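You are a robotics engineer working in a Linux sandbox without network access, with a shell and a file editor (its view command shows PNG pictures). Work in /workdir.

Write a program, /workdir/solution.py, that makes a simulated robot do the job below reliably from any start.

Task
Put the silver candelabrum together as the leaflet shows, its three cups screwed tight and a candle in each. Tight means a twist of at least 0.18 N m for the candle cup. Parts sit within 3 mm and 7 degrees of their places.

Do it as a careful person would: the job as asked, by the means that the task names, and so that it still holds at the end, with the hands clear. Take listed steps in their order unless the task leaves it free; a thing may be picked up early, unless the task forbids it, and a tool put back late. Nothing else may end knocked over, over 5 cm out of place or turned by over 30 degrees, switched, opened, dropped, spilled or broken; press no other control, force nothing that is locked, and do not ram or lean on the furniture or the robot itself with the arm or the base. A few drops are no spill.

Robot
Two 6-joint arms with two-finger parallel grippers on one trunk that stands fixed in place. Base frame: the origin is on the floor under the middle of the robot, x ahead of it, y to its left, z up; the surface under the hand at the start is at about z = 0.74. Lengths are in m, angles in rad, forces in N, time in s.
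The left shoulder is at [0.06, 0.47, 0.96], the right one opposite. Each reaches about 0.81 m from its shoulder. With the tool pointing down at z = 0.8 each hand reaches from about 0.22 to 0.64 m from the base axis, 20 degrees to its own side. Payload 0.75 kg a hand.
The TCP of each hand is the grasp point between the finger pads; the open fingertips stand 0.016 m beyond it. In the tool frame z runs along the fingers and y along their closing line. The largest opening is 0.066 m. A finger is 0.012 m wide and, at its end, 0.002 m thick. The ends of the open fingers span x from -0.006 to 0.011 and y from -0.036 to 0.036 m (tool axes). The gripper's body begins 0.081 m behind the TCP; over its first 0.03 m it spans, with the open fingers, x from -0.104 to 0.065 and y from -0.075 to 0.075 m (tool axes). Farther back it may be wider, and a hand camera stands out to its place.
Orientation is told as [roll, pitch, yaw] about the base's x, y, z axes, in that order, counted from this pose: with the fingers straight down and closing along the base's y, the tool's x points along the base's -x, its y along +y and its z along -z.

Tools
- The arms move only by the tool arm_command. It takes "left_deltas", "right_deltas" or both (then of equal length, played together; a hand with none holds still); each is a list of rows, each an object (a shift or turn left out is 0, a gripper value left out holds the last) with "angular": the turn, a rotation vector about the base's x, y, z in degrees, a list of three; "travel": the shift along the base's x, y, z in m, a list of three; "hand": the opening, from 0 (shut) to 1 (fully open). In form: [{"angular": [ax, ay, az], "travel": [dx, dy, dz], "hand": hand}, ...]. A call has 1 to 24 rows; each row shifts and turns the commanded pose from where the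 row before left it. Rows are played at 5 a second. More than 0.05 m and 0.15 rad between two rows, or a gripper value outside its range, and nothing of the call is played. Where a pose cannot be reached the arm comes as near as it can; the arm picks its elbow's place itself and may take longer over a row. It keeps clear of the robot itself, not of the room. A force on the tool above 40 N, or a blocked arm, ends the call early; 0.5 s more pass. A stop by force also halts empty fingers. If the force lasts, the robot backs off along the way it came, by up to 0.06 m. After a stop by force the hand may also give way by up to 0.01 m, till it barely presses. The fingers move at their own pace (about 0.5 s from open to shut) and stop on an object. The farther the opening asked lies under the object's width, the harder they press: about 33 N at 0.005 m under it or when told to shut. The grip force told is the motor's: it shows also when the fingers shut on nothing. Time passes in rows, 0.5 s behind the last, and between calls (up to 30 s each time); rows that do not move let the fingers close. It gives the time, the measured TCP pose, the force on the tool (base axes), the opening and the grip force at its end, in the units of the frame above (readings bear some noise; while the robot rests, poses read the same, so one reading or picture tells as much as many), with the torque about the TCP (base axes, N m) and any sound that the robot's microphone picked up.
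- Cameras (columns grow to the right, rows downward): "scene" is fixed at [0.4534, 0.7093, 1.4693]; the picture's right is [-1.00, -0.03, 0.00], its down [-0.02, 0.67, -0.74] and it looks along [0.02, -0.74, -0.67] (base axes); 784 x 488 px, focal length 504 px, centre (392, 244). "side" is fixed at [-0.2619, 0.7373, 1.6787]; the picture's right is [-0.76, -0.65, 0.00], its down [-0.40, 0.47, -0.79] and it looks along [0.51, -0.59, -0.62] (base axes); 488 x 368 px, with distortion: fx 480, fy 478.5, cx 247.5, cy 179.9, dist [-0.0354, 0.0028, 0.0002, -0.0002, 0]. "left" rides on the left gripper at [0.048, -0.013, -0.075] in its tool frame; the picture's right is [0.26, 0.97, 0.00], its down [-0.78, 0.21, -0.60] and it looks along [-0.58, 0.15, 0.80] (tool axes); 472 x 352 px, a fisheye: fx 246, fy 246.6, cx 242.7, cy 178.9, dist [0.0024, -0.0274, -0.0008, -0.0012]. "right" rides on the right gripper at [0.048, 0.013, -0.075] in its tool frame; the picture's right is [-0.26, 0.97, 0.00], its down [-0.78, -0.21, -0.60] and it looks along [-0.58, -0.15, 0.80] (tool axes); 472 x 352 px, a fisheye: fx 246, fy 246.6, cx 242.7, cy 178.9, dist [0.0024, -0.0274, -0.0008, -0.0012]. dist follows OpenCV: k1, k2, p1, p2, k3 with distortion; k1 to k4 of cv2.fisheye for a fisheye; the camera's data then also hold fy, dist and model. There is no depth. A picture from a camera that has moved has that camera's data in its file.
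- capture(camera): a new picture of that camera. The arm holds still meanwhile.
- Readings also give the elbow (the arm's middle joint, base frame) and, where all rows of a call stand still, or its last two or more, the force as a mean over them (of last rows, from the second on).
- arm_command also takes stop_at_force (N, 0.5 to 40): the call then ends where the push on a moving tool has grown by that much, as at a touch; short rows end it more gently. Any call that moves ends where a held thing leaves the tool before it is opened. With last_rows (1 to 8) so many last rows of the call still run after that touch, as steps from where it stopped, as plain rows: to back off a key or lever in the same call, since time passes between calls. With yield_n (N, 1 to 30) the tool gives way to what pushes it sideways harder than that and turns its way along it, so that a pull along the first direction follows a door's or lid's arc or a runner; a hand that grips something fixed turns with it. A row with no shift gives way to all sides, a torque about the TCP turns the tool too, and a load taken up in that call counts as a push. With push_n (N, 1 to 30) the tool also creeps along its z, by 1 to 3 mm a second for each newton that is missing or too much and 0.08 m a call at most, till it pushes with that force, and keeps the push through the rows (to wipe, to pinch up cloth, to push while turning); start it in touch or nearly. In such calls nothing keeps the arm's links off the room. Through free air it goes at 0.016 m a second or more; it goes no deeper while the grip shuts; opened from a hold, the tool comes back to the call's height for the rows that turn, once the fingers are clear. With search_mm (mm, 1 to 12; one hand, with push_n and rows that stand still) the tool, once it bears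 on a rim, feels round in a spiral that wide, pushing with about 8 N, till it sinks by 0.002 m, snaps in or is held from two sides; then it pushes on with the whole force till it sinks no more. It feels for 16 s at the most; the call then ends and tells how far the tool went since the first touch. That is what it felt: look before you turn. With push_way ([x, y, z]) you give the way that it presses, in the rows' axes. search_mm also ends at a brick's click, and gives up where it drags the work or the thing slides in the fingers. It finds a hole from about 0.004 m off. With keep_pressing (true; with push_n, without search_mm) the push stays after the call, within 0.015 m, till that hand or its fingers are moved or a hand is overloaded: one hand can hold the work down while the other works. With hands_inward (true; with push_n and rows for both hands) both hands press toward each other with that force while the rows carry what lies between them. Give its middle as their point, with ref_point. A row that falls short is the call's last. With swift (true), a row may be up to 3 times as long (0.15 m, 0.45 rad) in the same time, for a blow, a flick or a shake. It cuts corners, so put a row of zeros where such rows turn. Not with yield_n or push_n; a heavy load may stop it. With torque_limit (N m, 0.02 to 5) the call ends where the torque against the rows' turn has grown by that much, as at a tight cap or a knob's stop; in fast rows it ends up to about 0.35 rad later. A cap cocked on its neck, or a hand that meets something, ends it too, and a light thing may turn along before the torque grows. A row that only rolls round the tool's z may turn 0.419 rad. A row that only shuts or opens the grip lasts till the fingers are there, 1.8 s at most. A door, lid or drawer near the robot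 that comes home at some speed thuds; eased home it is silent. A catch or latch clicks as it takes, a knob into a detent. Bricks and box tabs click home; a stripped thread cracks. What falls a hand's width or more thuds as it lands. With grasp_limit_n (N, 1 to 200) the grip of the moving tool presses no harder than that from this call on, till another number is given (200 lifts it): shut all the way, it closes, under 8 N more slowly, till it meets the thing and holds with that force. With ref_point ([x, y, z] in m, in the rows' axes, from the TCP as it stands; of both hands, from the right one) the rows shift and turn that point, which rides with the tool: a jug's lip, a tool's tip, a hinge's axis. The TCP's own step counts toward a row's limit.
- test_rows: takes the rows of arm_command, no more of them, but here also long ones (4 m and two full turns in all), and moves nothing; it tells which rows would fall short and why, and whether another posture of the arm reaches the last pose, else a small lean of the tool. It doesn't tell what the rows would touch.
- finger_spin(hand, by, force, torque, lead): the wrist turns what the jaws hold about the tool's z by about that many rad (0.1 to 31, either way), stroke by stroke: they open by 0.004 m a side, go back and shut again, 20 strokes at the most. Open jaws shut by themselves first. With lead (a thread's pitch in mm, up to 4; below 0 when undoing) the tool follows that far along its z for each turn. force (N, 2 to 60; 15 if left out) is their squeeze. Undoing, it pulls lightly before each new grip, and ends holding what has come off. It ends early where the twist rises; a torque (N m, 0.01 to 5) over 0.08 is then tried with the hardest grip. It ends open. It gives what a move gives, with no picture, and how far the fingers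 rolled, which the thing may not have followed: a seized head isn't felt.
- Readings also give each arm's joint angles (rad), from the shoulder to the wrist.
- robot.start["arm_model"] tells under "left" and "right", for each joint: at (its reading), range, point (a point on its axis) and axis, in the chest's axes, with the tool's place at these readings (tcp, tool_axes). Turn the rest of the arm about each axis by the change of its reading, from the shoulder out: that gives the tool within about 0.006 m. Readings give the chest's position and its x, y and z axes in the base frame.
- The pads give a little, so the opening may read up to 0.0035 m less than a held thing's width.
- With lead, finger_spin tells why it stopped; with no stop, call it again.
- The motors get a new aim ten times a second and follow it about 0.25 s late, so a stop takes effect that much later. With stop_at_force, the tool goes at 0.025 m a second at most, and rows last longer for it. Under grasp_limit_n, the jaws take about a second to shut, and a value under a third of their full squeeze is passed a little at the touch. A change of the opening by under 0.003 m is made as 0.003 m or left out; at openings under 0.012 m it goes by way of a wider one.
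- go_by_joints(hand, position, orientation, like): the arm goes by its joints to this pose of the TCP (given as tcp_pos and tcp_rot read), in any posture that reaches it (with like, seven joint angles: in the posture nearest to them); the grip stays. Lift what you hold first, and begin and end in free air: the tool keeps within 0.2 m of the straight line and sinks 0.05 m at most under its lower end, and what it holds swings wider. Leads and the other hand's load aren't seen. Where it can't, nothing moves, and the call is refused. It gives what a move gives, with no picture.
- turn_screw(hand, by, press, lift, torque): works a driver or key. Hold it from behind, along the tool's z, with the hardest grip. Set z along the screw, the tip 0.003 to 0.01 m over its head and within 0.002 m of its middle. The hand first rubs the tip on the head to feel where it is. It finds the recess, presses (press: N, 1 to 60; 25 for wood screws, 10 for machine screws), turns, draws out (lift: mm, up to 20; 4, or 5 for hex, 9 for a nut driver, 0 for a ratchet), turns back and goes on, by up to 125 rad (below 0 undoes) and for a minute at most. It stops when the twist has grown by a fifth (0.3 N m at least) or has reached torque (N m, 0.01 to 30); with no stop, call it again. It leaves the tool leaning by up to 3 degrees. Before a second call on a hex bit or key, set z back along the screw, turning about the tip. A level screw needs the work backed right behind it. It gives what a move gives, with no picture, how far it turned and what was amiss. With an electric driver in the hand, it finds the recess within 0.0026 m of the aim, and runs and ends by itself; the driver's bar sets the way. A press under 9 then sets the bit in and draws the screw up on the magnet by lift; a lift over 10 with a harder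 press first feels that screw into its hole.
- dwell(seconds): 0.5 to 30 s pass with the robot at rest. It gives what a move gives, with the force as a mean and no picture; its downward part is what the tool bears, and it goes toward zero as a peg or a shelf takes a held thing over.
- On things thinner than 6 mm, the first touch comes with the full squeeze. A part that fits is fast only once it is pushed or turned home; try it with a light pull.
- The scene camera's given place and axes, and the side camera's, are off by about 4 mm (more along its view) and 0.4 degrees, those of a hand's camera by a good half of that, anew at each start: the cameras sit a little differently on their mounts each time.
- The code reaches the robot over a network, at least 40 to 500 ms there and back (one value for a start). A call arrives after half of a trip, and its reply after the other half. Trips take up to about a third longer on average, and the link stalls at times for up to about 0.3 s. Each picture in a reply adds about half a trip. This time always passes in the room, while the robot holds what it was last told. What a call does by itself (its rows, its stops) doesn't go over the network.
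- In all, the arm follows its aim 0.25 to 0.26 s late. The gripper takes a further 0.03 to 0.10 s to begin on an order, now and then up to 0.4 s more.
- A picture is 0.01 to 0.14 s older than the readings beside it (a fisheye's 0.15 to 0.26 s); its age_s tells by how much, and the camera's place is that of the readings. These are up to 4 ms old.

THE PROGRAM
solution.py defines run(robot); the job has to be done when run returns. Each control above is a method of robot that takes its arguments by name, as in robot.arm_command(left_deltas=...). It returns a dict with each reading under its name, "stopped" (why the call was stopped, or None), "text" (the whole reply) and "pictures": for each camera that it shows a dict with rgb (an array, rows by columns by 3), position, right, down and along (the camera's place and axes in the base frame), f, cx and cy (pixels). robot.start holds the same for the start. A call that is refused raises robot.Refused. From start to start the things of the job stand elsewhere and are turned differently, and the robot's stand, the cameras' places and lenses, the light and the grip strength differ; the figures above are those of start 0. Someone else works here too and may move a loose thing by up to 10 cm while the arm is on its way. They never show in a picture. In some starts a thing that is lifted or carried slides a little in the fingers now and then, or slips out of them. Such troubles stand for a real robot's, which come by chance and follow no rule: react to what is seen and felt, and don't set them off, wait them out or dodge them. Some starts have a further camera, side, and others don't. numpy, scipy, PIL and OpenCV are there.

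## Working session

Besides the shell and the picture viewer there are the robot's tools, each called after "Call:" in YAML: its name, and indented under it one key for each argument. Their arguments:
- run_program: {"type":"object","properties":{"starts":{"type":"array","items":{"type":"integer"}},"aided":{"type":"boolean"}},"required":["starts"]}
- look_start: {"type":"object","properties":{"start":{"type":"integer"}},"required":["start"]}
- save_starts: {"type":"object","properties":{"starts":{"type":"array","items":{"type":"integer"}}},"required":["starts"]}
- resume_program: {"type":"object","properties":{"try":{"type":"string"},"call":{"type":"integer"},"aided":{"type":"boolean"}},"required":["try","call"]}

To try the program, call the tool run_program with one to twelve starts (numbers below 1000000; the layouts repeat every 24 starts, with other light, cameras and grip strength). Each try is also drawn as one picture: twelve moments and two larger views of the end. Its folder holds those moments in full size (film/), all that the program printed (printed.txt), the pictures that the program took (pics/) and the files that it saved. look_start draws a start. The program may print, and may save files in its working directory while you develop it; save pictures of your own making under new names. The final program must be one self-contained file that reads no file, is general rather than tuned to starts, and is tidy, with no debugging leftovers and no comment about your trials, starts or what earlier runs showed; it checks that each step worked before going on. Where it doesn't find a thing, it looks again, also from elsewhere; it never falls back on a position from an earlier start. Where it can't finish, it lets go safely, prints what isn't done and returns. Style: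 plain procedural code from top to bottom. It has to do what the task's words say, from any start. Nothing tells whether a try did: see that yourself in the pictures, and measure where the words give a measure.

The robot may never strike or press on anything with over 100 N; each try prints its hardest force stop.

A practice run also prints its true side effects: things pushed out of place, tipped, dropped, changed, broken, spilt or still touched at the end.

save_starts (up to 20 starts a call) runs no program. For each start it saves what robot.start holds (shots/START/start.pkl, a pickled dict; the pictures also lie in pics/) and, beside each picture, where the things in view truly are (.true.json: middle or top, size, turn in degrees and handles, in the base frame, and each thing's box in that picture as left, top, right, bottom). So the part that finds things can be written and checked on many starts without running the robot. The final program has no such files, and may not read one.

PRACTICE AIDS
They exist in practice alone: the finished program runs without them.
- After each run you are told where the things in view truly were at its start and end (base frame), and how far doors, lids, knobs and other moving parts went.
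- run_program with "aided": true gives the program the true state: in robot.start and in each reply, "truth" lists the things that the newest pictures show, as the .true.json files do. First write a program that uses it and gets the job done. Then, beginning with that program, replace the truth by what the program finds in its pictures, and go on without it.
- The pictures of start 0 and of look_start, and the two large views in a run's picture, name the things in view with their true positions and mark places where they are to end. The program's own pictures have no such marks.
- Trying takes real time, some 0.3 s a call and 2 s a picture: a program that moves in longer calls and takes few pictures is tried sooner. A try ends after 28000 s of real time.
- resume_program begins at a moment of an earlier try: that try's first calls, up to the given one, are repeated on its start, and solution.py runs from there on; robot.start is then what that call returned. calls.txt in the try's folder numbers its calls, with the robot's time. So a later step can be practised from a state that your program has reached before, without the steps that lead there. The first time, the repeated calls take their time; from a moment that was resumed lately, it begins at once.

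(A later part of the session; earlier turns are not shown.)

```bash
cd /workdir; cat dev/src/a_head.py dev/src/b_kin.py dev/src/c_move.py dev/src/d_see.py dev/src/dev_log.py
```

```text
"""Put the silver candelabrum together with two soft arms, three cameras and no depth."""
import functools
import itertools

import cv2
import numpy as np
from scipy import ndimage
from scipy.optimize import least_squares
from scipy.spatial.transform import Rotation

ARMS = ("left", "right")
TABLE = 0.74
UP = np.array([0.0, 0.0, 1.0])
state = {}


def unit(v):
    return v / (np.linalg.norm(v, axis=-1, keepdims=True) + 1e-12)


def turn(vector):
    return Rotation.from_rotvec(vector).as_matrix()


def turn_between(before, after):
    return Rotation.from_matrix(after @ before.T).as_rotvec()


def rot_y(a):
    c, s = np.cos(a), np.sin(a)
    return np.array([[c, 0, s], [0, 1, 0], [-s, 0, c]])


def rot_z(a):
    c, s = np.cos(a), np.sin(a)
    return np.array([[c, -s, 0], [s, c, 0], [0, 0, 1]])


def spot(xy, z):
    return np.array([xy[0], xy[1], z])


def gap(a, b):
    return float(np.hypot(a[0] - b[0], a[1] - b[1]))


def other(arm):
    return "left" if arm == "right" else "right"


# ---------------------------------------------------------------- arm geometry

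SHOULDER = {"left": np.array([0.06, 0.47, 0.96]), "right": np.array([0.06, -0.47, 0.96])}
UPPER_ARM = np.array([0.0596, 0.0, 0.3])
FOREARM = 0.3
HAND = 0.1997
DOWN = np.diag([-1.0, 1.0, -1.0])
JOINT_LOW = np.array([-2.9, -1.6, 0.38, -2.95, 0.3, -2.95])
JOINT_HIGH = np.array([2.9, 1.205, 2.7, 2.95, 2.14, 2.95])
MOUNT = {"left": (np.array([0.0477, -0.01255, -0.0751]), turn([-0.5439, -0.4187, 1.2648])),
         "right": (np.array([0.0477, 0.01273, -0.0744]), turn([-0.4483, -0.5824, 1.7599]))}


def attitude(azimuth, lean=0.0, roll=0.0):
    """Fingers down, leaning toward an azimuth, then rolled about their own axis."""
    return rot_z(azimuth) @ rot_y(-lean) @ DOWN @ rot_z(roll)


def bearing(arm, p):
    return float(np.arctan2(p[1] - SHOULDER[arm][1], p[0] - SHOULDER[arm][0]))


def links(arm, q):
    """Elbow, wrist and the tool's axes at these joint angles."""
    upper = rot_z(q[0]) @ rot_y(q[1])
    fore = upper @ rot_y(q[2])
    elbow = SHOULDER[arm] + upper @ UPPER_ARM
    return elbow, elbow + FOREARM * fore[:, 2], fore @ rot_z(q[3]) @ rot_y(q[4]) @ rot_z(q[5])


def forward(arm, q):
    _, wrist, axes = links(arm, q)
    return wrist + HAND * axes[:, 2], axes


def inverse(arm, p, axes):
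    """Joint angles for a pose, elbow up; None if the wrist can't get there."""
    w = p - HAND * axes[:, 2] - SHOULDER[arm]
    upper, crank = np.linalg.norm(UPPER_ARM), np.arctan2(UPPER_ARM[0], UPPER_ARM[2])
    cosine = (w @ w - upper ** 2 - FOREARM ** 2) / (2 * upper * FOREARM)
    if cosine > 1:
        return None
    bend = np.arccos(cosine)
    yaw = np.arctan2(w[1], w[0])
    pitch = np.arctan2(np.hypot(w[0], w[1]), w[2]) - np.arctan2(FOREARM * np.sin(bend), upper + FOREARM * cosine)
    m = (rot_z(yaw) @ rot_y(pitch + bend)).T @ axes
    return np.array([yaw, pitch - crank, bend + crank, np.arctan2(m[1, 2], m[0, 2]),
                     np.arccos(np.clip(m[2, 2], -1, 1)), np.arctan2(m[2, 1], -m[2, 0])])


def true_pose(arm, q, error=None):
    """Where the tool really is. error: joint zeros (6), tilt (2) and shift (3) of the arm, camera mount (6)."""
    e = state["error"][arm] if error is None else error
    p, axes = forward(arm, q + e[:6])
    tilt = turn([e[6], e[7], 0.0])
    return SHOULDER[arm] + e[8:11] + tilt @ (p - SHOULDER[arm]), tilt @ axes


def true_camera(arm, q, error=None):
    e = state["error"][arm] if error is None else error
    p, axes = true_pose(arm, q, e)
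    return p + axes @ (MOUNT[arm][0] + e[14:17]), axes @ turn(e[11:14]) @ MOUNT[arm][1]


def joints_for(arm, p, axes, slack=0.0):
    """Joint readings at which the tool is really at this pose; None near a limit or a singular posture."""
    e = state["error"][arm]
    tilt = turn([e[6], e[7], 0.0])
    q = inverse(arm, SHOULDER[arm] + tilt.T @ (p - SHOULDER[arm] - e[8:11]), tilt.T @ axes)
    if q is None:
        return None
    q = q - e[:6]
    return q if (q > JOINT_LOW - slack).all() and (q < JOINT_HIGH + slack).all() else None


# ---------------------------------------------------------------- moving

STICTION = np.array([0.0028, 0.016, 0.007, 0.0022, 0.004, 0.0033])
OPEN = 0.066


def read_pose(arm):
    reply = state["reply"]
    return np.array(reply[arm + "_tcp_pos"]), Rotation.from_euler("xyz", reply[arm + "_tcp_rot"]).as_matrix() @ DOWN


def read_joints(arm):
    """The mean of the joint readings and of what the pose reading implies."""
    sign = np.array([-1, 1, 1, -1, 1, -1]) if arm == "left" else 1
    read = np.delete(state["reply"][arm + "_joint angles"], 2) * sign
    implied = inverse(arm, *read_pose(arm))
    return read if implied is None or np.abs(implied - read).max() > 0.012 else (read + implied) / 2


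def tool(arm):
    return true_pose(arm, read_joints(arm))


def opening(arm):
    return state["reply"][arm + "_grip_width"]


def droop(arm, q):
    """How far each joint comes to rest beyond its aim under the arm's weight."""
    elbow, wrist, axes = links(arm, q)
    out = np.array([np.cos(q[0]), np.sin(q[0]), 0.0])
    mass = wrist + 0.11 * axes[:, 2]
    load = 9.81 * np.array([0, (mass - SHOULDER[arm]) @ out, (mass - elbow) @ out, 0, 0, 0])
    return load * np.array([0, 0.0046, 0.0012, 0, 0, 0])


def rows_along(arm, aims):
    poses = [state["aim"][arm]] + [forward(arm, q) for q in aims]
    return [{"travel": (b[0] - a[0]).tolist(), "angular": np.degrees(turn_between(a[1], b[1])).tolist()}
            for a, b in zip(poses, poses[1:])]


def command(arm, rows, **options):
    """Play rows and keep track of the commanded pose. Returns whether they all ran."""
    for first in range(0, len(rows), 24):
        batch = rows[first:first + 24]
        reply = state["reply"] = state["robot"].arm_command(**{arm + "_deltas": batch}, **options)
        short = any("out of reach" in key for key in reply)
        note(arm, len(batch), options, reply["stopped"], [reply[k] for k in reply if "out of reach" in k]) if short or reply["stopped"] else None  # dev
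        if reply["stopped"] or short:
            state["aim"][arm] = read_pose(arm)
            return False
        p, axes = state["aim"][arm]
        for row in batch:
            p = p + np.array(row.get("travel", (0, 0, 0)))
            axes = turn(np.radians(row.get("angular", (0, 0, 0)))) @ axes
        state["aim"][arm] = p, axes
    return True


def follow(arm, path, width=None, rest=0, learn=True, **options):
    """Go through these joint readings, aiming ahead of each joint by the pull it needs to move that way."""
    ahead, back = state["pull"][arm]
    way, travelled, aims = np.zeros(6), np.zeros(6), []
    for q, step in zip(path, np.diff([read_joints(arm)] + list(path), axis=0)):
        fresh = (np.abs(step) > 1e-4) & (np.sign(step) != way)
        way = np.where(fresh, np.sign(step), way)
        travelled = np.where(fresh, 0, travelled) + step
        aims.append(q - droop(arm, q) + (ahead + back) / 2 + way * (ahead - back) / 2)
    rows = []
    for row in rows_along(arm, aims):
        parts = int(max(np.linalg.norm(row["travel"]) / 0.0495, np.linalg.norm(row["angular"]) / 8.5)) + 1
        rows += [{key: [v / parts for v in row[key]] for key in row} for _ in range(parts)]
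    rows += [{} for _ in range(rest)]
    if width is not None:
        rows[0]["hand"] = min(width / OPEN, 1.0)
    done = command(arm, rows, **options)
    if done and learn:
        short = 0.6 * np.clip(path[-1] - read_joints(arm), -0.012, 0.012)
        ahead += short * (travelled > 0.0015)
        back += short * (travelled < -0.0015)
    return done


def eased(count):
    """Fractions of a move that start and end gently."""
    speed = np.minimum(np.minimum(np.arange(count) + 0.6, count - np.arange(count) - 0.4), 2.0)
    return np.cumsum(speed) / speed.sum()


def joint_line(arm, start, goal, pace=0.036):
    count = 1
    while True:
        path = [start + (goal - start) * f for f in eased(count)]
        poses = [forward(arm, q) for q in [start] + path]
        excess = max(max(np.linalg.norm(b[0] - a[0]) / pace, np.linalg.norm(turn_between(a[1], b[1])) / (3.3 * pace))
                     for a, b in zip(poses, poses[1:]))
        if excess <= 1:
            return path
        count = max(count + 1, int(count * excess * 0.8))


def straight_line(arm, start, goal, pace=0.02):
    """Joint readings along a straight line between two true poses; None if the arm can't follow it."""
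    shift, spin = goal[0] - start[0], turn_between(start[1], goal[1])
    count = int(max(np.linalg.norm(shift) / pace, np.linalg.norm(spin) / 0.08)) + 2
    path = [joints_for(arm, start[0] + f * shift, turn(f * spin) @ start[1], 0.04) for f in eased(count)]
    if any(q is None for q in path) or np.abs(np.diff(path, axis=0)).max() > 0.5:
        return None
    return path


def glide(arm, p, axes, pace=0.02, **options):
    path = straight_line(arm, tool(arm), (p, axes), pace)
    return path is not None and follow(arm, path, **options)


def carried(arm, point, q=None):
    """Where a point given in the tool's axes is."""
    p, axes = true_pose(arm, read_joints(arm) if q is None else q)
    return p + axes @ point


def trimmed(arm, q, point, target):
    """Bring a point of the tool over a target, mostly with the wrist, whose joints stick the least."""
    weight = np.array([0.12, 0.0, 0.04, 1.0, 1.0, 0.0])
    here = carried(arm, point, q)
    slope = np.array([carried(arm, point, q + 1e-4 * step) - here for step in np.diag(weight)]).T[:2] / 1e-4
    step = slope.T @ np.linalg.solve(slope @ slope.T + 1e-4 * np.eye(2), (target - here)[:2])
    return q + weight * np.clip(step, -0.05, 0.05)


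def plumb(arm, point, target):
    """Joint readings that put a point of the tool on a target nearly straight above or below it."""
    p, axes = tool(arm)
    q = joints_for(arm, p + UP * (target - p - axes @ point)[2], axes, 0.06)
    return read_joints(arm) if q is None else trimmed(arm, q, point, target)


def ease_to(arm, point, target, pace=0.004, **options):
    return follow(arm, joint_line(arm, read_joints(arm), plumb(arm, point, target), pace), **options)


def line_up(arm, point, target, tolerance=0.0004):
    for _ in range(4):
        if gap(carried(arm, point), target) < tolerance:
            break
        follow(arm, [trimmed(arm, read_joints(arm), point, target)])


def feel_in(arm, point, mouth, sink=0.0035):
    """Lower a held part's opening past a mouth; where it rests on the rim, circle lightly until it drops in."""
    pressed = plumb(arm, point, mouth - UP * (sink + 0.0035))
    follow(arm, joint_line(arm, read_joints(arm), pressed, 0.002), learn=False)
    for radius in (0.0, 0.0016, 0.0027, 0.0038):
        if radius:
            angles = np.arange(14) * np.pi / 6
            ring = mouth + radius * np.stack([np.cos(angles), np.sin(angles), 0 * angles], 1)
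            follow(arm, [trimmed(arm, pressed, point, p) for p in ring] + [pressed], learn=False)
        note("   feel", radius, mm(carried(arm, point) - mouth))  # dev
        if carried(arm, point)[2] < mouth[2] - sink:
            return True
    return False


def set_fingers(arm, width, force=None):
    options = {} if force is None else {"grasp_limit_n": force}
    command(arm, [{"hand": min(width / OPEN, 1.0)}, {}], **options)
    return opening(arm)


def take_over(arm):
    """Give the arm an absolute aim, since the commanded pose can't be read."""
    q = read_joints(arm)
    p, axes = forward(arm, q - droop(arm, q))
    angles = Rotation.from_matrix(axes @ DOWN).as_euler("xyz")
    state["reply"] = state["robot"].go_by_joints(hand=arm, position=p.tolist(), orientation=angles.tolist(),
                                                 like=state["reply"][arm + "_joint angles"])
    state["aim"][arm] = p, axes


# ---------------------------------------------------------------- pictures

FINGER_TIP = np.array([[x, y, z] for z, xs, ys in ((0.016, (-0.003, 0.008), (0.0005, 0.002)),
                                                   (-0.034, (-0.018, 0.021), (0.001, 0.018)),
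                                                   (-0.060, (-0.024, 0.028), (0.0015, 0.018)))
                       for x in xs for y in ys])
KNUCKLE = np.array([[x, y, z] for z, xs, ys in ((-0.033, (-0.018, 0.019), (0.002, 0.026)),
                                                (-0.044, (-0.020, 0.027), (0.002, 0.028)),
                                                (-0.072, (-0.024, 0.028), (0.002, 0.032)))
                    for x in xs for y in ys])


def project(view, points):
    x, y, z = np.moveaxis((points - view["origin"]) @ view["axes"], -1, 0)
    fx, fy, cx, cy, k1, k2, k3, k4 = view["lens"]
    radius = np.hypot(x, y) + 1e-12
    angle = np.minimum(np.arctan2(radius, z), 1.5)
    square = angle * angle
    scale = angle * (1 + square * (k1 + square * (k2 + square * (k3 + square * k4)))) / radius
    return np.stack([fx * scale * x + cx, fy * scale * y + cy], -1)


def sample(image, pixels):
    flat = pixels.reshape(-1, 2).astype(np.float32)
    padded = np.concatenate([flat, np.zeros((512 - len(flat) % 512, 2), np.float32)]).reshape(-1, 512, 2)
    values = cv2.remap(image, padded, None, cv2.INTER_LINEAR)
    return values.reshape(-1, *image.shape[2:])[:len(flat)].reshape(*pixels.shape[:-1], *image.shape[2:])


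def clear_of_fingers(view, width):
    """The pixels that show neither the fingers nor the lens's dark corners."""
    mask = np.zeros(view["rgb"].shape[:2], np.uint8)
    cv2.circle(mask, (int(view["lens"][2]), int(view["lens"][3])), 246, 1, -1)
    mask[[0, 1, -2, -1]] = mask[:, [0, 1, -2, -1]] = 0
    p, axes = true_pose(view["arm"], view["q"])
    for side in (1, -1):
        for corners in (FINGER_TIP, KNUCKLE):
            corners = (corners + [0, width / 2, 0]) * [1, side, 1]
            between = (corners[:, None, None] + np.linspace(0, 1, 5)[:, None] * (corners - corners[:, None])[:, :, None])
            pixels = project(view, p + between.reshape(-1, 3) @ axes.T)
            cv2.fillConvexPoly(mask, cv2.convexHull(np.round(pixels).astype(np.int32)), 0)
    return cv2.erode(mask, np.ones((5, 5), np.uint8)).astype(np.float32)


def make_view(arm, picture):
    view = {"arm": arm, "q": read_joints(arm), "rgb": picture["rgb"].astype(np.float32),
            "lens": (picture["f"], picture["fy"], picture["cx"], picture["cy"], *picture["dist"][:4])}
    view["origin"], view["axes"] = true_camera(arm, view["q"])
    view["clear"] = clear_of_fingers(view, opening(arm))
    return view


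def take_view(arm):
    return make_view(arm, snap(arm, "view")["pictures"][arm])  # dev
    return make_view(arm, state["robot"].capture(camera=arm)["pictures"][arm])

import pickle, time, sys, traceback
np.set_printoptions(precision=4, suppress=True, linewidth=200)
LOG = []
def note(*a):
    if "out" not in state: state["out"] = open("out.txt", "w")
    print("%6.1f" % state["reply"].get("t", 0), *a, file=state["out"], flush=True)
def mm(v): return np.round(np.asarray(v) * 1000, 1)
def snap(cam, tag=""):
    x = state["robot"].capture(camera=cam)
    LOG.append(dict(cam=cam, tag=tag, pic=x["pictures"][cam], truth=x.get("truth"), r={k: v for k, v in state["reply"].items() if k not in ("pictures", "truth", "text")}))
    return x
def truth(name, cam="scene"):
    return [t for t in snap(cam, "truth")["truth"] if name in t["name"]]
def extra():
    return [l for l in state["reply"]["text"].split("\n") if not l.startswith(("left_", "right_", "chest", "t:")) and "allow a turn" not in l]
def dump(): pickle.dump(LOG, open("log.pkl", "wb"))
def begin(robot, s):
    cal = pickle.load(open("/workdir/dev/cal.pkl", "rb"))
    state.update(robot=robot, reply=robot.start, error={h: cal.get((s, h), np.zeros(17)) for h in ARMS}, pull={h: np.array([STICTION, -STICTION]) for h in ARMS}, aim={})
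    for h in ARMS:
        a = read_pose(h)[0]; take_over(h); note("take_over", h, mm(read_pose(h)[0] - a), extra())
def swing(h, p, axes, **kw):
    q = joints_for(h, np.array(p), axes); assert q is not None, (h, p)
    return follow(h, joint_line(h, read_joints(h), q), **kw)
def home(h): swing(h, SHOULDER[h] + [0.25, 0, 0.06], DOWN)
def report(h, p, axes, tag=""):
    a, b = tool(h); note(tag, h, "miss", mm(a - p), np.degrees(turn_between(axes, b)).round(1), "F", state["reply"][h + "_contact_force"], "w", opening(h), state["reply"][h + "_finger_force"])
def run(robot):
    try: main(robot)
    except Exception: note(traceback.format_exc()); print("CRASH")
    dump()
```

```bash
cd /workdir; cat dev/src/e_shape.py dev/src/f_survey.py
```

```text
# ---------------------------------------------------------------- the parts' shapes

# Half sections in mm as (radius, height): up the outside, then down the inside.
SECTION = {
    "foot": [(62.3, 0), (62.3, 3), (57, 7), (43, 14), (20.3, 23), (20.3, 26), (3, 26), (3, 163.5), (0, 163.5), (0, 0)],
    "collar": [(18.2, 0), (18.2, 3.5), (12, 7), (12, 9), (18.2, 12.5), (18.2, 16), (3.4, 16), (3.4, 0)],
    "stem": [(11, 0), (16, 5), (18.8, 12), (19.2, 19), (17.5, 27), (14, 37), (11, 44), (12, 45), (12, 48),
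             (3.4, 48), (3.4, 0)],
    "knop": [(10.3, 0), (14.5, 4), (16.2, 9), (14.5, 14), (10.3, 18), (3.4, 18), (3.4, 0)],
    "riser": [(12.2, 0), (12.2, 2), (8.8, 5), (8.8, 21), (12.2, 24), (12.2, 26), (3.4, 26), (3.4, 0)],
    "pan": [(22, 0), (26, 3), (26.5, 10), (24.3, 10), (23, 3), (3.4, 2), (3.4, 0)],
    "cup": [(11.5, 0), (11.5, 2), (8, 6), (14, 11), (16.8, 19), (17.3, 36), (13.7, 36), (13.2, 15), (3, 13), (3, 0)],
    "nozzle": [(12.3, 0), (12.3, 17.5), (19, 18.5), (20, 20.5), (19.6, 22), (11.6, 22), (10.8, 20.5), (10.8, 2),
               (0, 2), (0, 0)],
    "candle": [(9.3, 0), (10.1, 16), (10.1, 42), (10.1, 67), (4, 78), (0, 78), (0, 0)],
    "hub": [(12.5, -9), (12.5, 9), (3.4, 9), (3.4, -9)],
    "seat": [(4, 0), (12, 12), (12, 13), (3, 13), (3, 24.5), (0, 24.5), (0, 0)],
}
# The corners of each section that show as sharp rings.
RINGS = {"foot": (1, 5), "collar": (0, 5, 6, 7), "stem": (0, 8, 9, 10), "knop": (0, 4, 5, 6), "riser": (0, 5, 6, 7),
         "pan": (0, 2, 5), "cup": (0, 5, 6), "nozzle": (0, 4, 5), "candle": (0,), "hub": (0, 1), "seat": (2,)}
TUBE = np.array([(13, 2), (18, 2.9), (25, 3.5), (33, 2.3), (40, -0.8), (48, -6.2), (55.6, -12.8), (62.5, -18), (70, -21.6),
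                 (78, -22.9), (86.3, -21.2), (93.3, -16.3), (98.2, -9), (100, -1)]) / 1000
TUBE_RADIUS = 0.004
SPAN = 0.1


def section(kind):
    return np.array(SECTION[kind], float) / 1000


def height(kind):
    return section(kind)[:, 1].max()


def radius(kind):
    return section(kind)[:, 0].max()


@functools.cache
def solid(kind):
    """The section drawn at four pixels to the mm, a little thinned."""
    image = np.zeros((800, 280), np.uint8)
    cv2.fillPoly(image, [np.round(section(kind) * 4000 + [0, 60]).astype(np.int32)], 1)
    return cv2.erode(image, np.ones((5, 5), np.uint8)).astype(np.float32)


def unhidden(kind, points, eye):
    reach = np.linspace(0.0015, 2.2 * radius(kind) + 0.5 * height(kind), 40)
    rays = points[:, None] + reach[:, None] * unit(eye - points)[:, None]
    pixels = np.stack([np.hypot(rays[..., 0], rays[..., 1]), rays[..., 2] + 0.015], -1) * 4000
    return sample(solid(kind), pixels).max(1) < 0.5


def round_edges(kind, eye, flanks):
    """Points, tangents and outward directions of the edges that a turned part shows to an eye, in its own axes."""
    corners = section(kind)
    found = []
    for index in RINGS[kind]:
        r, z = corners[index]
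        if not flanks and z < corners[RINGS[kind], 1].max() - 0.009 and kind != "foot":
            continue
        angles = np.linspace(0, 2 * np.pi, int(np.clip(r * 2400, 12, 64)), endpoint=False)
        out = np.stack([np.cos(angles), np.sin(angles), 0 * angles], 1)
        outer = kind == "foot" or index <= np.argmax(corners[:, 1])
        found.append((r * out + z * UP, np.cross(UP, out), out if outer else -out))
    last = np.argmax(corners[:, 1]) if flanks else 0
    for (r0, z0), (r1, z1) in zip(corners[:last], corners[1:last + 1]):
        length = np.hypot(r1 - r0, z1 - z0)
        count = int(length / 0.0025) + 1
        along = (np.arange(count) + 0.5) / count
        r, z = r0 + along * (r1 - r0), z0 + along * (z1 - z0)
        cosine = (r + (r1 - r0) / (z1 - z0 + 1e-9) * (eye[2] - z)) / (np.hypot(eye[0], eye[1]) + 1e-9)
        seen = np.abs(cosine) < 0.95
        for side in (1, -1):
            angles = np.arctan2(eye[1], eye[0]) + side * np.arccos(cosine[seen])
            out = np.stack([np.cos(angles), np.sin(angles), 0 * angles], 1)
            found.append((r[seen, None] * out + z[seen, None] * UP, ((r1 - r0) * out + (z1 - z0) * UP) / length, out))
    points, tangents, outward = (np.concatenate(column) for column in zip(*found))
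    seen = unhidden(kind, points, eye)
    return points[seen], tangents[seen], outward[seen]


def branch_edges(eye, flanks):
    found = [round_edges("hub", eye, True)]
    for side in (1, -1):
        end = np.array([side * SPAN, 0, 0])
        points, tangents, outward = round_edges("seat", eye - end, flanks)
        found.append((points + end, tangents, outward))
        line = np.insert(TUBE, 1, 0, axis=1) * [side, 1, 1]
        middle, along = (line[2:] + line[1:-1]) / 2, unit(line[2:] - line[1:-1])
        across = unit(np.cross(along, eye - middle))
        found += [(middle + TUBE_RADIUS * out, along, out) for out in (across, -across)]
    return tuple(np.concatenate(column) for column in zip(*found))


def find_edges(view, points, tangents, outward, window):
    """Search across each predicted edge. Gives the pixels found, the normals and how marked each edge is."""
    pixels = project(view, points)
    along = unit(project(view, points + 1e-4 * tangents) - pixels)
    normals = np.stack([along[:, 1], -along[:, 0]], 1)
    normals *= np.where(((project(view, points + 1e-4 * outward) - pixels) * normals).sum(1) < 0, -1, 1)[:, None]
    steps = np.arange(-window - 1.75, window + 1.76, 0.25)
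    lines = pixels[:, None] + steps[:, None] * normals[:, None]
    colours = (sample(view["rgb"], lines + 0.6 * along[:, None]) + sample(view["rgb"], lines - 0.6 * along[:, None])) / 2
    fall = colours[:, :-6] - colours[:, 6:]
    strength = np.linalg.norm(fall, axis=2) / (np.linalg.norm(colours, axis=2).mean(1, keepdims=True) + 40)
    strength *= np.where(fall[..., 0] > 0.5 * fall[..., 1], 1.0, 0.4)
    steps = steps[3:-3]
    peaks = (strength >= np.roll(strength, 1, 1)) & (strength >= np.roll(strength, -1, 1)) & (np.abs(steps) <= window)
    merit = peaks * np.sqrt(strength) * np.exp(-0.5 * (steps / window) ** 2)
    best = merit.argmax(1)
    top = strength[np.arange(len(best)), best] * (merit.max(1) > 0)
    weights = np.maximum(strength - 0.7 * top[:, None], 0) * (np.abs(steps - steps[best, None]) < 1.1)
    offsets = (weights * steps).sum(1) / (weights.sum(1) + 1e-9)
    return pixels + offsets[:, None] * normals, normals, top ** 2 / (top ** 2 + 0.08 ** 2)


def visible_edges(view, kind, p, axes, flanks):
    eye = (view["origin"] - p) @ axes
    points, tangents, outward = branch_edges(eye, flanks) if kind == "branch" else round_edges(kind, eye, flanks)
    clear = sample(view["clear"], project(view, p + points @ axes.T)) > 0.99
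    return points[clear], tangents[clear], outward[clear]


def fit(views, kind, pose, freedom, slack=0.004, flanks=False):
    """Move a part's outline onto the edges in the views.

    freedom: rows of (shift, turn about the part's origin) in the base's axes, each one standard deviation long.
    slack: how far off the pose may be. Returns the pose, the share of the outline confirmed and its count of points.
    """
    x = np.zeros(len(freedom) + 1)

    def posed(values):
        step = values[:-1] @ freedom
        return pose[0] + step[:3], turn(step[3:]) @ pose[1]

    share, count = 0.0, 0
    for narrowing in (1.0, 0.6, 0.3, 0.0, 0.0):
        poses = [posed(x)] + [posed(x + 0.01 * step) for step in np.eye(len(x))[:-1]]
        p, axes = poses[0]
        rows = []
        for view in views:
            points, tangents, outward = visible_edges(view, kind, p, axes, flanks)
            if len(points) < 6:
                continue
            window = float(np.clip(narrowing * slack * view["lens"][0] / np.linalg.norm(view["origin"] - p), 1.5, 16))
            found, normals, marked = find_edges(view, p + points @ axes.T, tangents @ axes.T, outward @ axes.T, window)
            misses = np.array([((project(view, a + points @ b.T) - found) * normals).sum(1) for a, b in poses])
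            slopes = np.c_[(misses[1:] - misses[0]).T / 0.01, np.full(len(points), 0.25)]
            rows.append((misses[0] + 0.25 * x[-1], slopes, marked, np.full(len(points), window)))
        if not rows:
            return pose, 0.0, 0
        misses, slopes, marked, windows = (np.concatenate(column) for column in zip(*rows))
        step = np.zeros(len(x))
        for spread in (0.8, 0.5, 0.3, 0.3):
            weights = marked / (1 + ((misses + slopes @ step) / (spread * windows)) ** 2) ** 2
            step = -np.linalg.solve(slopes.T * weights @ slopes + np.eye(len(x)), slopes.T * weights @ misses + x)
        x += step
        share, count = float(np.mean(marked * np.exp(-((misses + slopes @ step) / 0.8) ** 2))), len(misses)
    return posed(x), share, count


def loose(shift, spin=(0, 0, 0), axes=np.eye(3), about=np.zeros(3)):
    """Freedom to shift along and turn about some axes, the turns through a point measured from the part's origin."""
    rows = [np.r_[size * axis, 0, 0, 0] for size, axis in zip(shift, axes.T) if size]
    rows += [size * np.r_[np.cross(about, axis), axis] for size, axis in zip(spin, axes.T) if size]
    return np.array(rows)

# ---------------------------------------------------------------- survey and calibration

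# Poses of the left hand, mirrored for the right: x, y, z, then azimuth, lean and roll in degrees.
SURVEY = [(0.36, 0.22, 1.04, -80, 40, -120), (0.28, 0.48, 1.00, -20, 40, -120), (0.58, 0.44, 0.97, -50, 40, -120),
          (0.58, 0.24, 1.04, -80, 30, -120), (0.52, 0.20, 1.00, -50, 30, -120), (0.50, 0.04, 0.97, -90, 30, -120),
          (0.48, 0.14, 0.97, 70, 0, 0), (0.36, 0.04, 0.97, 40, 40, 120), (0.50, 0.20, 1.04, 60, 40, 120),
          (0.52, 0.16, 0.97, -80, 0, 0), (0.26, 0.02, 0.97, -20, 0, 0), (0.58, 0.44, 1.00, -60, 0, 0),
          (0.58, 0.50, 1.04, -100, 0, 0), (0.36, 0.52, 0.97, -110, 0, 0), (0.28, 0.52, 1.04, -90, 0, 0),
          (0.24, 0.34, 1.04, -30, 10, 0)]
SIDE = {"left": 1, "right": -1}


def parking(arm):
    return joints_for(arm, SHOULDER[arm] + [0.2, 0.06 * SIDE[arm], 0.1], DOWN)


def survey_joints(arm, pose):
    x, y, z, azimuth, lean, roll = pose
    side = SIDE[arm]
    return joints_for(arm, np.array([x, side * y, z]), attitude(*np.radians([side * azimuth, lean, side * roll])), 0.2)


def survey(arm):
    views = []
    for pose in SURVEY:
        follow(arm, joint_line(arm, read_joints(arm), survey_joints(arm, pose)), rest=2)
        views.append(take_view(arm))
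    follow(arm, joint_line(arm, read_joints(arm), parking(arm)))
    return views


def plane(centre, half, step, z):
    """A level grid of points: rows run along x, columns along y."""
    xs, ys = (c + np.arange(-round(h / step), round(h / step) + 1) * step for c, h in zip(centre, half))
    return np.stack(np.meshgrid(xs, ys, [z], indexing="ij"), -1)[:, :, 0].astype(np.float32)


def learn_mat(arm, views):
    """The mat's colour in this arm's camera."""
    ground = plane((0.45, 0.0), (0.15, 0.5), 0.01, TABLE).reshape(-1, 3)
    colours = []
    for view in views:
        pixels = project(view, ground[np.linalg.norm(ground - view["origin"], axis=1) < 0.45])
        colours.append(sample(view["rgb"], pixels)[sample(view["clear"], pixels) > 0.99])
    colours = np.log(np.concatenate(colours) + 4)
    state["mat"][arm] = np.median(colours - colours[:, 1:2], axis=0) + np.median(colours[:, 1])


def tints(view):
    """Per pixel, compared with the mat: how much redder, brighter and bluer it is."""
    if "tints" not in view:
        logs = np.log(cv2.GaussianBlur(view["rgb"], (0, 0), 0.7) + 4) - state["mat"][view["arm"]].astype(np.float32)
        view["tints"] = logs - logs[..., 1:2] * np.float32([1, 0, 1])
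    return view["tints"]


def bare_mat(view):
    red, bright, blue = np.moveaxis(tints(view), -1, 0)
    return (red < 0.11) & (np.abs(blue) < 0.14) & (bright > -0.8) & (bright < 0.6)


def grain(view, ground):
    """The mat's mottle as seen from straight above, and where it shows."""
    pixels = project(view, ground)
    mask = cv2.erode(cv2.medianBlur(bare_mat(view).astype(np.uint8), 5), np.ones((7, 7), np.uint8)) * view["clear"]
    drop = view["origin"][2] - TABLE
    shown = (sample(mask, pixels) > 0.99) & (np.linalg.norm(ground - view["origin"], axis=2) < 1.6 * drop)
    shown = shown.astype(np.float32)
    level = sample(np.log(view["rgb"].sum(2) + 10), pixels) * shown
    fine, coarse = (cv2.GaussianBlur(level, (0, 0), s) / (cv2.GaussianBlur(shown, (0, 0), s) + 1e-4) for s in (0.9, 3.5))
    shown = cv2.erode(shown, np.ones((5, 5), np.uint8))
    detail = (fine - coarse) * shown
    return np.tanh(detail / (2.5 * np.median(np.abs(detail[shown > 0])) + 1e-6)) if shown.any() else shown, shown


def best_shift(patch, around):
    scores = cv2.matchTemplate(around, patch, cv2.TM_CCORR)
    _, top, _, (j, i) = cv2.minMaxLoc(scores)
    if not (0 < i < len(scores) - 1 and 0 < j < len(scores) - 1):
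        return None, 0.0
    under = around[i:i + len(patch), j:j + len(patch)]
    likeness = top / (np.sqrt((patch ** 2).sum() * (under ** 2).sum()) + 1e-9)
    lines = scores[i - 1:i + 2, j], scores[i, j - 1:j + 2]
    fine = np.array([0.5 * (a - c) / (a - 2 * b + c - 1e-9) for a, b, c in lines])
    return np.array([i, j]) + fine - len(scores) // 2, likeness


def mat_matches(views, half, search, step=0.0015):
    """Rays of two views that meet the same bit of mat."""
    ground = plane((0.48, 0.0), (0.33, 0.7), step, TABLE)
    grains = [grain(view, ground) for view in views]
    half, search = round(half / step), round(search / step)
    wide = half + search
    matches = []
    for i, j in itertools.product(*(range(wide, size - wide, round(1.4 * half)) for size in ground.shape[:2])):
        inner, outer = (np.s_[i - n:i + n + 1, j - n:j + n + 1] for n in (half, wide))
        seen = [k for k, (_, shown) in enumerate(grains) if shown[inner].mean() > 0.5]
        seen.sort(key=lambda k: np.linalg.norm(views[k]["origin"] - ground[i, j]))
        for a, b in itertools.combinations(seen[:6], 2):
            shift, likeness = best_shift(grains[a][0][inner], grains[b][0][outer])
            if likeness > 0.25:
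                ends = zip((a, b), (ground[i, j], ground[i, j] + spot(shift * step, 0)))
                matches.append(((a, b), [(p - views[k]["origin"]) @ views[k]["axes"] for k, p in ends], likeness))
    return tuple(np.array(column) for column in zip(*matches))


def calibrate(views):
    """Find each arm's errors from the mat's mottle, which every view has to show in the same place."""
    spread = np.tile(np.r_[[0.012] * 3, [0.04] * 3, 0.007, 0.007, [0.006] * 3, [0.004] * 3, [0.002] * 3], 2)

    def cameras(x):
        errors = dict(zip(ARMS, (x * spread).reshape(2, -1)))
        return [np.array(c) for c in zip(*(true_camera(v["arm"], v["q"], errors[v["arm"]]) for v in views))]

    def misses(x, pairs, rays):
        origins, axes = (c[pairs] for c in cameras(x))
        rays = np.einsum("npij,npj->npi", axes, rays)
        hits = origins[..., :2] + rays[..., :2] * (TABLE - origins[..., 2:]) / rays[..., 2:]
        return hits[:, 0] - hits[:, 1]

    x = np.zeros(len(spread))
    for half, search, noise in ((0.04, 0.045, 0.003), (0.036, 0.02, 0.002), (0.03, 0.007, 0.0012), (0.03, 0.004, 0.001)):
        pairs, rays, likeness = mat_matches(views, half, search)
        for tolerance in np.geomspace(search, noise, 6):
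            now = misses(x, pairs, rays)
            slopes = np.array([misses(x + 1e-3 * e, pairs, rays) - now for e in np.eye(len(x))]).reshape(len(x), -1) / 1e-3
            weights = np.repeat(likeness ** 2 / (noise * (1 + (now ** 2).sum(1) / tolerance ** 2)) ** 2, 2)
            x -= np.linalg.solve(slopes * weights @ slopes.T + np.eye(len(x)), slopes * weights @ now.ravel() + x)
        state["error"] = dict(zip(ARMS, (x * spread).reshape(2, -1)))
        for view, origin, axes in zip(views, *cameras(x)):
            view["origin"], view["axes"] = origin, axes
        note("calibrate", len(pairs), mm(np.percentile(np.linalg.norm(now, axis=1), [25, 50, 75])), np.median(likeness).round(2))  # dev
    return float(np.median(np.linalg.norm(now, axis=1)))
```

```bash
cd /workdir; cat dev/src/g_find.py dev/src/h_room.py
```

```text
# ---------------------------------------------------------------- finding things

CORNER = np.array([0.12, -0.72, TABLE])
EXTENT = np.array([0.74, 1.44])
CELL = 0.002
LEVELS = np.arange(0.002, 0.052, 0.003)
# The tilts of its axis, in degrees, at which each part can come to rest.
RESTS = {"foot": (0,), "collar": (0, 90), "stem": (0, 100, 180), "knop": (0, 90), "branch": (90, 35, 70, 110, 145),
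         "riser": (0, 90), "pan": (0, 180), "cup": (0, 86, 180), "nozzle": (0, 68, 180), "candle": (0, 90)}
GILT = ("knop", "nozzle")


def not_mat(view):
    return ~bare_mat(view)


def wax(view):
    return tints(view)[..., 0] > 0.6


def fuse(views, shows, step, levels, reach):
    """For each cell of a grid over the table, the share of the views that show a certain colour there."""
    shape = (*np.round(EXTENT / step).astype(int), len(levels))
    votes, weights = np.zeros(shape, np.float32), np.zeros(shape, np.float32)
    for view in views:
        low, high = (np.clip(np.round((view["origin"] - CORNER + d)[:2] / step).astype(int), 0, shape[:2]) for d in (-reach, reach))
        xs, ys = (CORNER[k] + step * np.arange(low[k], high[k]) for k in (0, 1))
        cells = np.stack(np.meshgrid(xs, ys, TABLE + levels, indexing="ij"), -1).astype(np.float32)
        single = dict(view, origin=view["origin"].astype(np.float32), axes=view["axes"].astype(np.float32))
        marks = sample(np.dstack([shows(view) * view["clear"], view["clear"]]), project(single, cells))
        rays = single["origin"] - cells
        weight = np.maximum(rays[..., 2], 0) / (rays ** 2).sum(-1) ** 1.5
        votes[low[0]:high[0], low[1]:high[1]] += weight * marks[..., 0]
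        weights[low[0]:high[0], low[1]:high[1]] += weight * marks[..., 1]
    return votes / (weights + 1e-6), weights > 0


@functools.cache
def surface(kind):
    """Points all over a part, in its own axes."""
    if kind == "branch":
        line = np.insert(TUBE, 1, 0, axis=1)
        line = np.concatenate([np.linspace(a, b, 6) for a, b in zip(line, line[1:])])
        ball = TUBE_RADIUS * unit(np.array([c for c in itertools.product((-1, 0, 1), repeat=3) if any(c)]))
        half = np.concatenate([(line[:, None] + ball).reshape(-1, 3), surface("seat") + [SPAN, 0, 0]])
        return np.concatenate([surface("hub"), half, half * [-1, 1, 1]])
    corners = section(kind)
    rings = np.concatenate([np.linspace(a, b, int(np.linalg.norm(b - a) / 0.001) + 2) for a, b in zip(corners, corners[1:])])
    angles = [np.linspace(0, 2 * np.pi, int(r * 5000) + 4) for r, _ in rings]
    return np.concatenate([np.stack([r * np.cos(a), r * np.sin(a), z + 0 * a], 1) for (r, z), a in zip(rings, angles)])


def resting(kind, xy, heading, tilt):
    """The pose of a part that rests on the table with its axis tilted toward a heading."""
    axes = rot_z(heading) @ rot_y(tilt) @ (rot_z(np.pi / 2) if kind == "branch" else np.eye(3))
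    return spot(xy, TABLE - (surface(kind) @ axes[2]).min()), axes


def stencil(kind, heading, tilt):
    """Cells of the fused grid that lie on a resting part's upper side, and cells just beside it."""
    p, axes = resting(kind, (0, 0), heading, tilt)
    points = p + surface(kind) @ axes.T
    if tilt == 0 and kind in ("stem", "candle"):
        points = points[points[:, 2] > TABLE + 0.044]
    half = int(np.abs(points[:, :2]).max() / CELL) + 6
    heights = np.full((2 * half + 1,) * 2, -1.0)
    np.maximum.at(heights, tuple(np.round(points[:, :2] / CELL).astype(int).T + half), points[:, 2] - TABLE)
    outside, nearest = ndimage.distance_transform_edt(heights < 0, return_indices=True)
    levels = np.abs(ndimage.grey_dilation(heights, 3)[tuple(nearest)][..., None] - 0.001 - LEVELS).argmin(2)
    groups = []
    for mask in (ndimage.binary_erosion(ndimage.binary_fill_holes(heights >= 0)), (outside > 1.1) & (outside < 3.1)):
        cells = np.c_[np.argwhere(mask) - half, levels[mask]]
        groups.append(cells[np.random.default_rng(0).permutation(len(cells))[:90]])
    return groups


def proposals(filled, kind, tilt, count):
    """The poses at which a resting part's stencil matches the fused grid best."""
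    border = 70
    padded = np.pad(filled, ((border, border), (border, border), (0, 0)))
    cells = np.argwhere(ndimage.maximum_filter(filled.max(2) > 0.75, 3 if tilt % 180 == 0 else 9))
    cells = cells[(np.abs(CORNER[:2] + CELL * cells - [0.5, 0]) < [0.31, 0.66]).all(1)]
    cells = cells if tilt % 180 == 0 else cells[(cells % 2 == 0).all(1)]
    strides = np.array(padded.strides) // padded.itemsize
    bases = (cells + border) @ strides[:2]
    headings = np.radians([0] if tilt % 180 == 0 else np.arange(0, 360, 4 if kind == "branch" else 15))
    scores = []
    for heading in headings:
        on, off = (padded.ravel()[bases[:, None] + group @ strides].mean(1) for group in stencil(kind, heading, np.radians(tilt)))
        scores.append(on - off)
    best, heading = np.max(scores, 0), headings[np.argmax(scores, 0)]
    found = []
    while len(found) < count and best.max() > 0.2:
        k = best.argmax()
        found.append((best[k], resting(kind, CORNER[:2] + CELL * cells[k], heading[k], np.radians(tilt))))
        best[np.linalg.norm(cells - cells[k], axis=1) * CELL < 0.014] = 0
    return found


def best_views(views, p, count=4):
    """The nearest views that show a point clear of the fingers."""
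    seeing = [v for v in views if sample(v["clear"], project(v, p + 0.012 * np.r_[np.eye(3), -np.eye(3)])).min() > 0.99]
    return sorted(seeing, key=lambda v: np.linalg.norm(v["origin"] - p))[:count]


def colour_fits(views, part):
    points = part["p"] + surface(part["kind"])[::37] @ part["axes"].T
    points = points[points[:, 2] > np.median(points[:, 2])]
    red, _, blue = np.median(np.concatenate([sample(tints(v), project(v, points)) for v in views]), axis=0)
    if part["kind"] == "candle":
        return red > 0.5
    return red < 0.5 and (blue < -0.02 if part["kind"] in GILT else blue > -0.06)


def upright(part):
    return part["axes"][2, 2] > 0.98 and part["kind"] != "branch"


def middle(part):
    kind = part["kind"]
    return part["p"] + part["axes"][:, 2] * (0 if kind == "branch" else 0.015 if kind == "foot" else height(kind) / 2)


def refit(views, part, slack=0.004):
    """Fit a part that rests on the table. Returns it with the share of its outline that the views confirm."""
    kind, centre = part["kind"], middle(part) - part["p"]
    if abs(part["axes"][2, 2]) > 0.98 and kind != "branch":
        freedom = loose([0.003, 0.003, 0.0005])
    elif kind == "branch":
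        freedom = loose([0.003, 0.003, 0.002], [0.1, 0.03, 0.03], part["axes"])
    else:
        across = unit(np.cross(UP, part["axes"][:, 2]))
        freedom = loose([0.003, 0.003, 0.0007], [0, 0.06, 0.15], np.c_[np.cross(across, UP), across, UP], centre)
    (p, axes), share, count = fit(views, kind, (part["p"], part["axes"]), freedom, slack,
                                  kind in ("stem", "candle") or not upright(part))
    return dict(part, p=p, axes=axes, share=share if count > 15 else 0.0)


def overlap(a, b):
    """Whether two finds are so close that they have to be the same thing."""
    return gap(middle(a), middle(b)) < 0.6 * sum(radius("hub" if p["kind"] == "branch" else p["kind"]) for p in (a, b))


def find_parts(views, wanted):
    """The best matches on the table for so many parts of each kind; unusual rests are tried only for missing ones."""
    grids = {shows: fuse(views, shows, CELL, LEVELS, 0.33)[0] for shows in (not_mat, wax)}
    finds, chosen = [], []
    for stage in range(5):
        for kind, count in wanted.items():
            sure = sum(p["kind"] == kind and p["share"] > 0.48 for p in chosen)
            for tilt in RESTS[kind][stage:stage + 1] if sure < count else ():
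                tries = 4 if kind in ("foot", "branch") else 12 + 2 * count
                for match, (p, axes) in proposals(grids[wax if kind == "candle" else not_mat], kind, tilt, tries):
                    part = {"kind": kind, "p": p, "axes": axes}
                    near = best_views(views, middle(part), 6 if kind == "branch" else 4)
                    if len(near) > 1:
                        part = refit(near, refit(near, part, 0.005), 0.003)
                        part["merit"] = part["share"] + 0.5 * match - 0.3 * (not colour_fits(near, part))
                        finds.append(part)
        chosen = []
        for part in sorted(finds, key=lambda p: -p["merit"]):
            room = sum(p["kind"] == part["kind"] for p in chosen) < wanted[part["kind"]]
            if room and part["share"] > 0.33 and part["merit"] > 0.62 and not any(overlap(part, p) for p in chosen):
                chosen.append(part)
    return chosen

# ---------------------------------------------------------------- room to move

VOXEL = 0.006
HEIGHTS = np.arange(50) * VOXEL


def box(xs, ys, zs, step=0.016):
    """Points on the faces of a box."""
    grid = np.stack(np.meshgrid(*(np.linspace(a, b, int((b - a) / step) + 2) for a, b in (xs, ys, zs))), -1).reshape(-1, 3)
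    return grid[((grid == grid.min(0)) | (grid == grid.max(0))).any(1)]


BODY = np.concatenate([box((0.03, 0.063), (-0.033, 0.033), (-0.1, -0.063)), box((-0.03, 0.03), (-0.074, 0.074), (-0.11, -0.08)),
                       box((-0.104, -0.03), (-0.028, 0.028), (-0.14, -0.082)),
                       box((-0.036, 0.036), (-0.036, 0.036), (-0.24, -0.11), 0.025)])
FINGER = np.concatenate([np.linspace(FINGER_TIP[:4], FINGER_TIP[4:8], 8).reshape(-1, 3),
                         np.linspace(KNUCKLE[:4], KNUCKLE[8:], 4).reshape(-1, 3)])


def posts(part):
    """Upright cylinders that enclose a part, as rows of x, y, radius, bottom and top."""
    kind, p, axes = part["kind"], part["p"], part["axes"]
    if kind == "foot":
        return np.array([[*p[:2], r, p[2], p[2] + h] for r, h in ((0.0623, 0.008), (0.045, 0.026), (0.003, height(kind)))])
    if kind == "branch":
        half = [(x, 0, z, 0.005) for x, z in TUBE] + [(SPAN, 0, 0.006, 0.011), (SPAN, 0, 0.021, 0.004)]
        balls = np.r_[half, half * np.array([-1, 1, 1, 1]), [(0, 0, 0, 0.0115)]]
    elif abs(axes[2, 2]) > 0.98:
        return np.array([[*p[:2], radius(kind), *sorted([p[2], p[2] + axes[2, 2] * height(kind)])]])
    else:
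        balls = np.array([(0, 0, z, radius(kind)) for z in np.linspace(0.2, 0.8, 4) * height(kind)])
    centres, r = p + balls[:, :3] @ axes.T, balls[:, 3]
    return np.c_[centres[:, :2], r, centres[:, 2] - r, centres[:, 2] + r]


def all_posts(parts):
    return np.concatenate([np.zeros((0, 5))] + [posts(part) for part in parts])


def map_room(views, parts):
    """Distances to everything that is no part of the job, and on the mat to its edge and to what stands on it."""
    filled, seen = fuse(views, not_mat, VOXEL, HEIGHTS + 0.002, 0.45)
    cells = CORNER[:2] + VOXEL * np.stack(np.indices(filled.shape[:2]), -1)
    labels, _ = ndimage.label(ndimage.binary_opening((filled[..., 0] < 0.3) & seen[..., 0], iterations=2))
    mat = np.argwhere(labels == np.bincount(labels[labels > 0]).argmax())
    on_mat = cv2.fillConvexPoly(np.zeros(labels.shape, np.uint8), cv2.convexHull(mat[:, ::-1].astype(np.int32)), 1) > 0
    standing = (filled > 0.8) & (np.cumsum(filled, 2) > 0.78 * np.arange(1, len(HEIGHTS) + 1))
    tops = np.where(standing, HEIGHTS, -1.0).max(2)
    for x, y, r, _, _ in all_posts(parts):
        tops[np.linalg.norm(cells - [x, y], axis=2) < r + 0.009] = -1
    tops = ndimage.grey_opening(tops, 2)
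    tops[~on_mat & (cells[..., 0] < 0.4)] = 0.006
    tops[cells[..., 0] < 0.18] = 0.096
    solid_cells = HEIGHTS <= tops[..., None] + 1e-6
    state["room"] = (ndimage.distance_transform_edt(~solid_cells) - ndimage.distance_transform_edt(solid_cells)) * VOXEL - 0.003
    state["floor"] = ndimage.distance_transform_edt(on_mat & (tops < 0)) * VOXEL
    state["tops"] = tops  # dev


def floor_room(spots):
    return ndimage.map_coordinates(state["floor"], (np.atleast_2d(spots)[:, :2] - CORNER[:2]).T / VOXEL, order=1)


def distances(points, obstacles):
    """From each point to the nearest fixed thing or post, below zero inside it."""
    fixed = ndimage.map_coordinates(state["room"], (points - CORNER).T / VOXEL, order=1, mode="nearest")
    fixed += np.maximum(points[:, 2] - TABLE - HEIGHTS[-1], 0)
    low, high = points.min(0) - 0.04, points.max(0) + 0.04
    reach = obstacles[:, 2:3]
    near = ((obstacles[:, :2] + reach > low[:2]) & (obstacles[:, :2] - reach < high[:2])).all(1) & (obstacles[:, 4] > low[2])
    x, y, r, bottom, top = obstacles[near].T[..., None]
    beside = np.hypot(points[:, 0] - x, points[:, 1] - y) - r
    above = np.maximum(points[:, 2] - top, bottom - points[:, 2])
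    apart = np.hypot(np.maximum(beside, 0), np.maximum(above, 0)) + np.minimum(np.maximum(beside, above), 0)
    return np.minimum(fixed, apart.min(0, initial=0.04))


def in_tool(held):
    points = surface(held["kind"])
    return held["p"] + points[::len(points) // (200 if held["kind"] in ("foot", "branch") else 70)] @ held["axes"].T


def clearance(poses, width, obstacles, held=None):
    """The least room that a hand, and what it holds, has at these poses."""
    finger = FINGER + [0, width / 2, 0]
    points = np.concatenate([BODY, finger, finger * [1, -1, 1]] + ([in_tool(held)] if held else []))
    body = np.arange(len(points)) < len(BODY)
    least = 0.04
    for p, axes in poses:
        placed = p + points @ axes.T
        over_table = np.where(body, placed[:, 2] - TABLE - 0.006, 10 * (placed[:, 2] - TABLE))
        least = min(least, (distances(placed, obstacles) - 0.006 * body).min(), over_table.min())
    return float(least)


def raised(arm, q, rise):
    """Joint readings with the tool higher: straight up if the arm can, else by tipping it at the shoulder."""
    p, axes = true_pose(arm, q)
    higher = joints_for(arm, p + UP * rise, axes, 0.03)
    if higher is not None and np.abs(higher - q).max() < 0.9:
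        return higher
    return q - np.array([0, rise / max(gap(p, SHOULDER[arm]), 0.25), 0, 0, 0, 0])


def route(arm, start, goal, width, obstacles, held=None):
    """Corners of a joint path that rises as little as it must to keep clear of things; None if there is no such path."""
    @functools.cache
    def room(a, b):
        a, b = np.array(a), np.array(b)
        count = int(np.abs((b - a) * [30, 30, 20, 8, 12, 8]).max()) + 2
        return clearance([true_pose(arm, q) for q in np.linspace(a, b, count)], width, obstacles, held)

    start, goal = tuple(start), tuple(goal)
    needed = [min(room(q, q) - 0.003, 0.012) for q in (start, goal)]
    rises = sorted(itertools.product((0, 0.03, 0.06, 0.1, 0.15, 0.2, 0.26), repeat=2), key=lambda r: r[0] + r[1] + max(r))
    for margin in (0.02, 0.008):
        for up, down in rises:
            a, b = (tuple(raised(arm, np.array(q), rise)) if rise else q for q, rise in ((start, up), (goal, down)))
            if room(start, a) >= needed[0] and room(b, goal) >= needed[1] and room(a, a) >= margin <= room(b, b) and room(a, b) >= margin:
                return [np.array(q) for q in dict.fromkeys((start, a, b, goal))]
    return None
```

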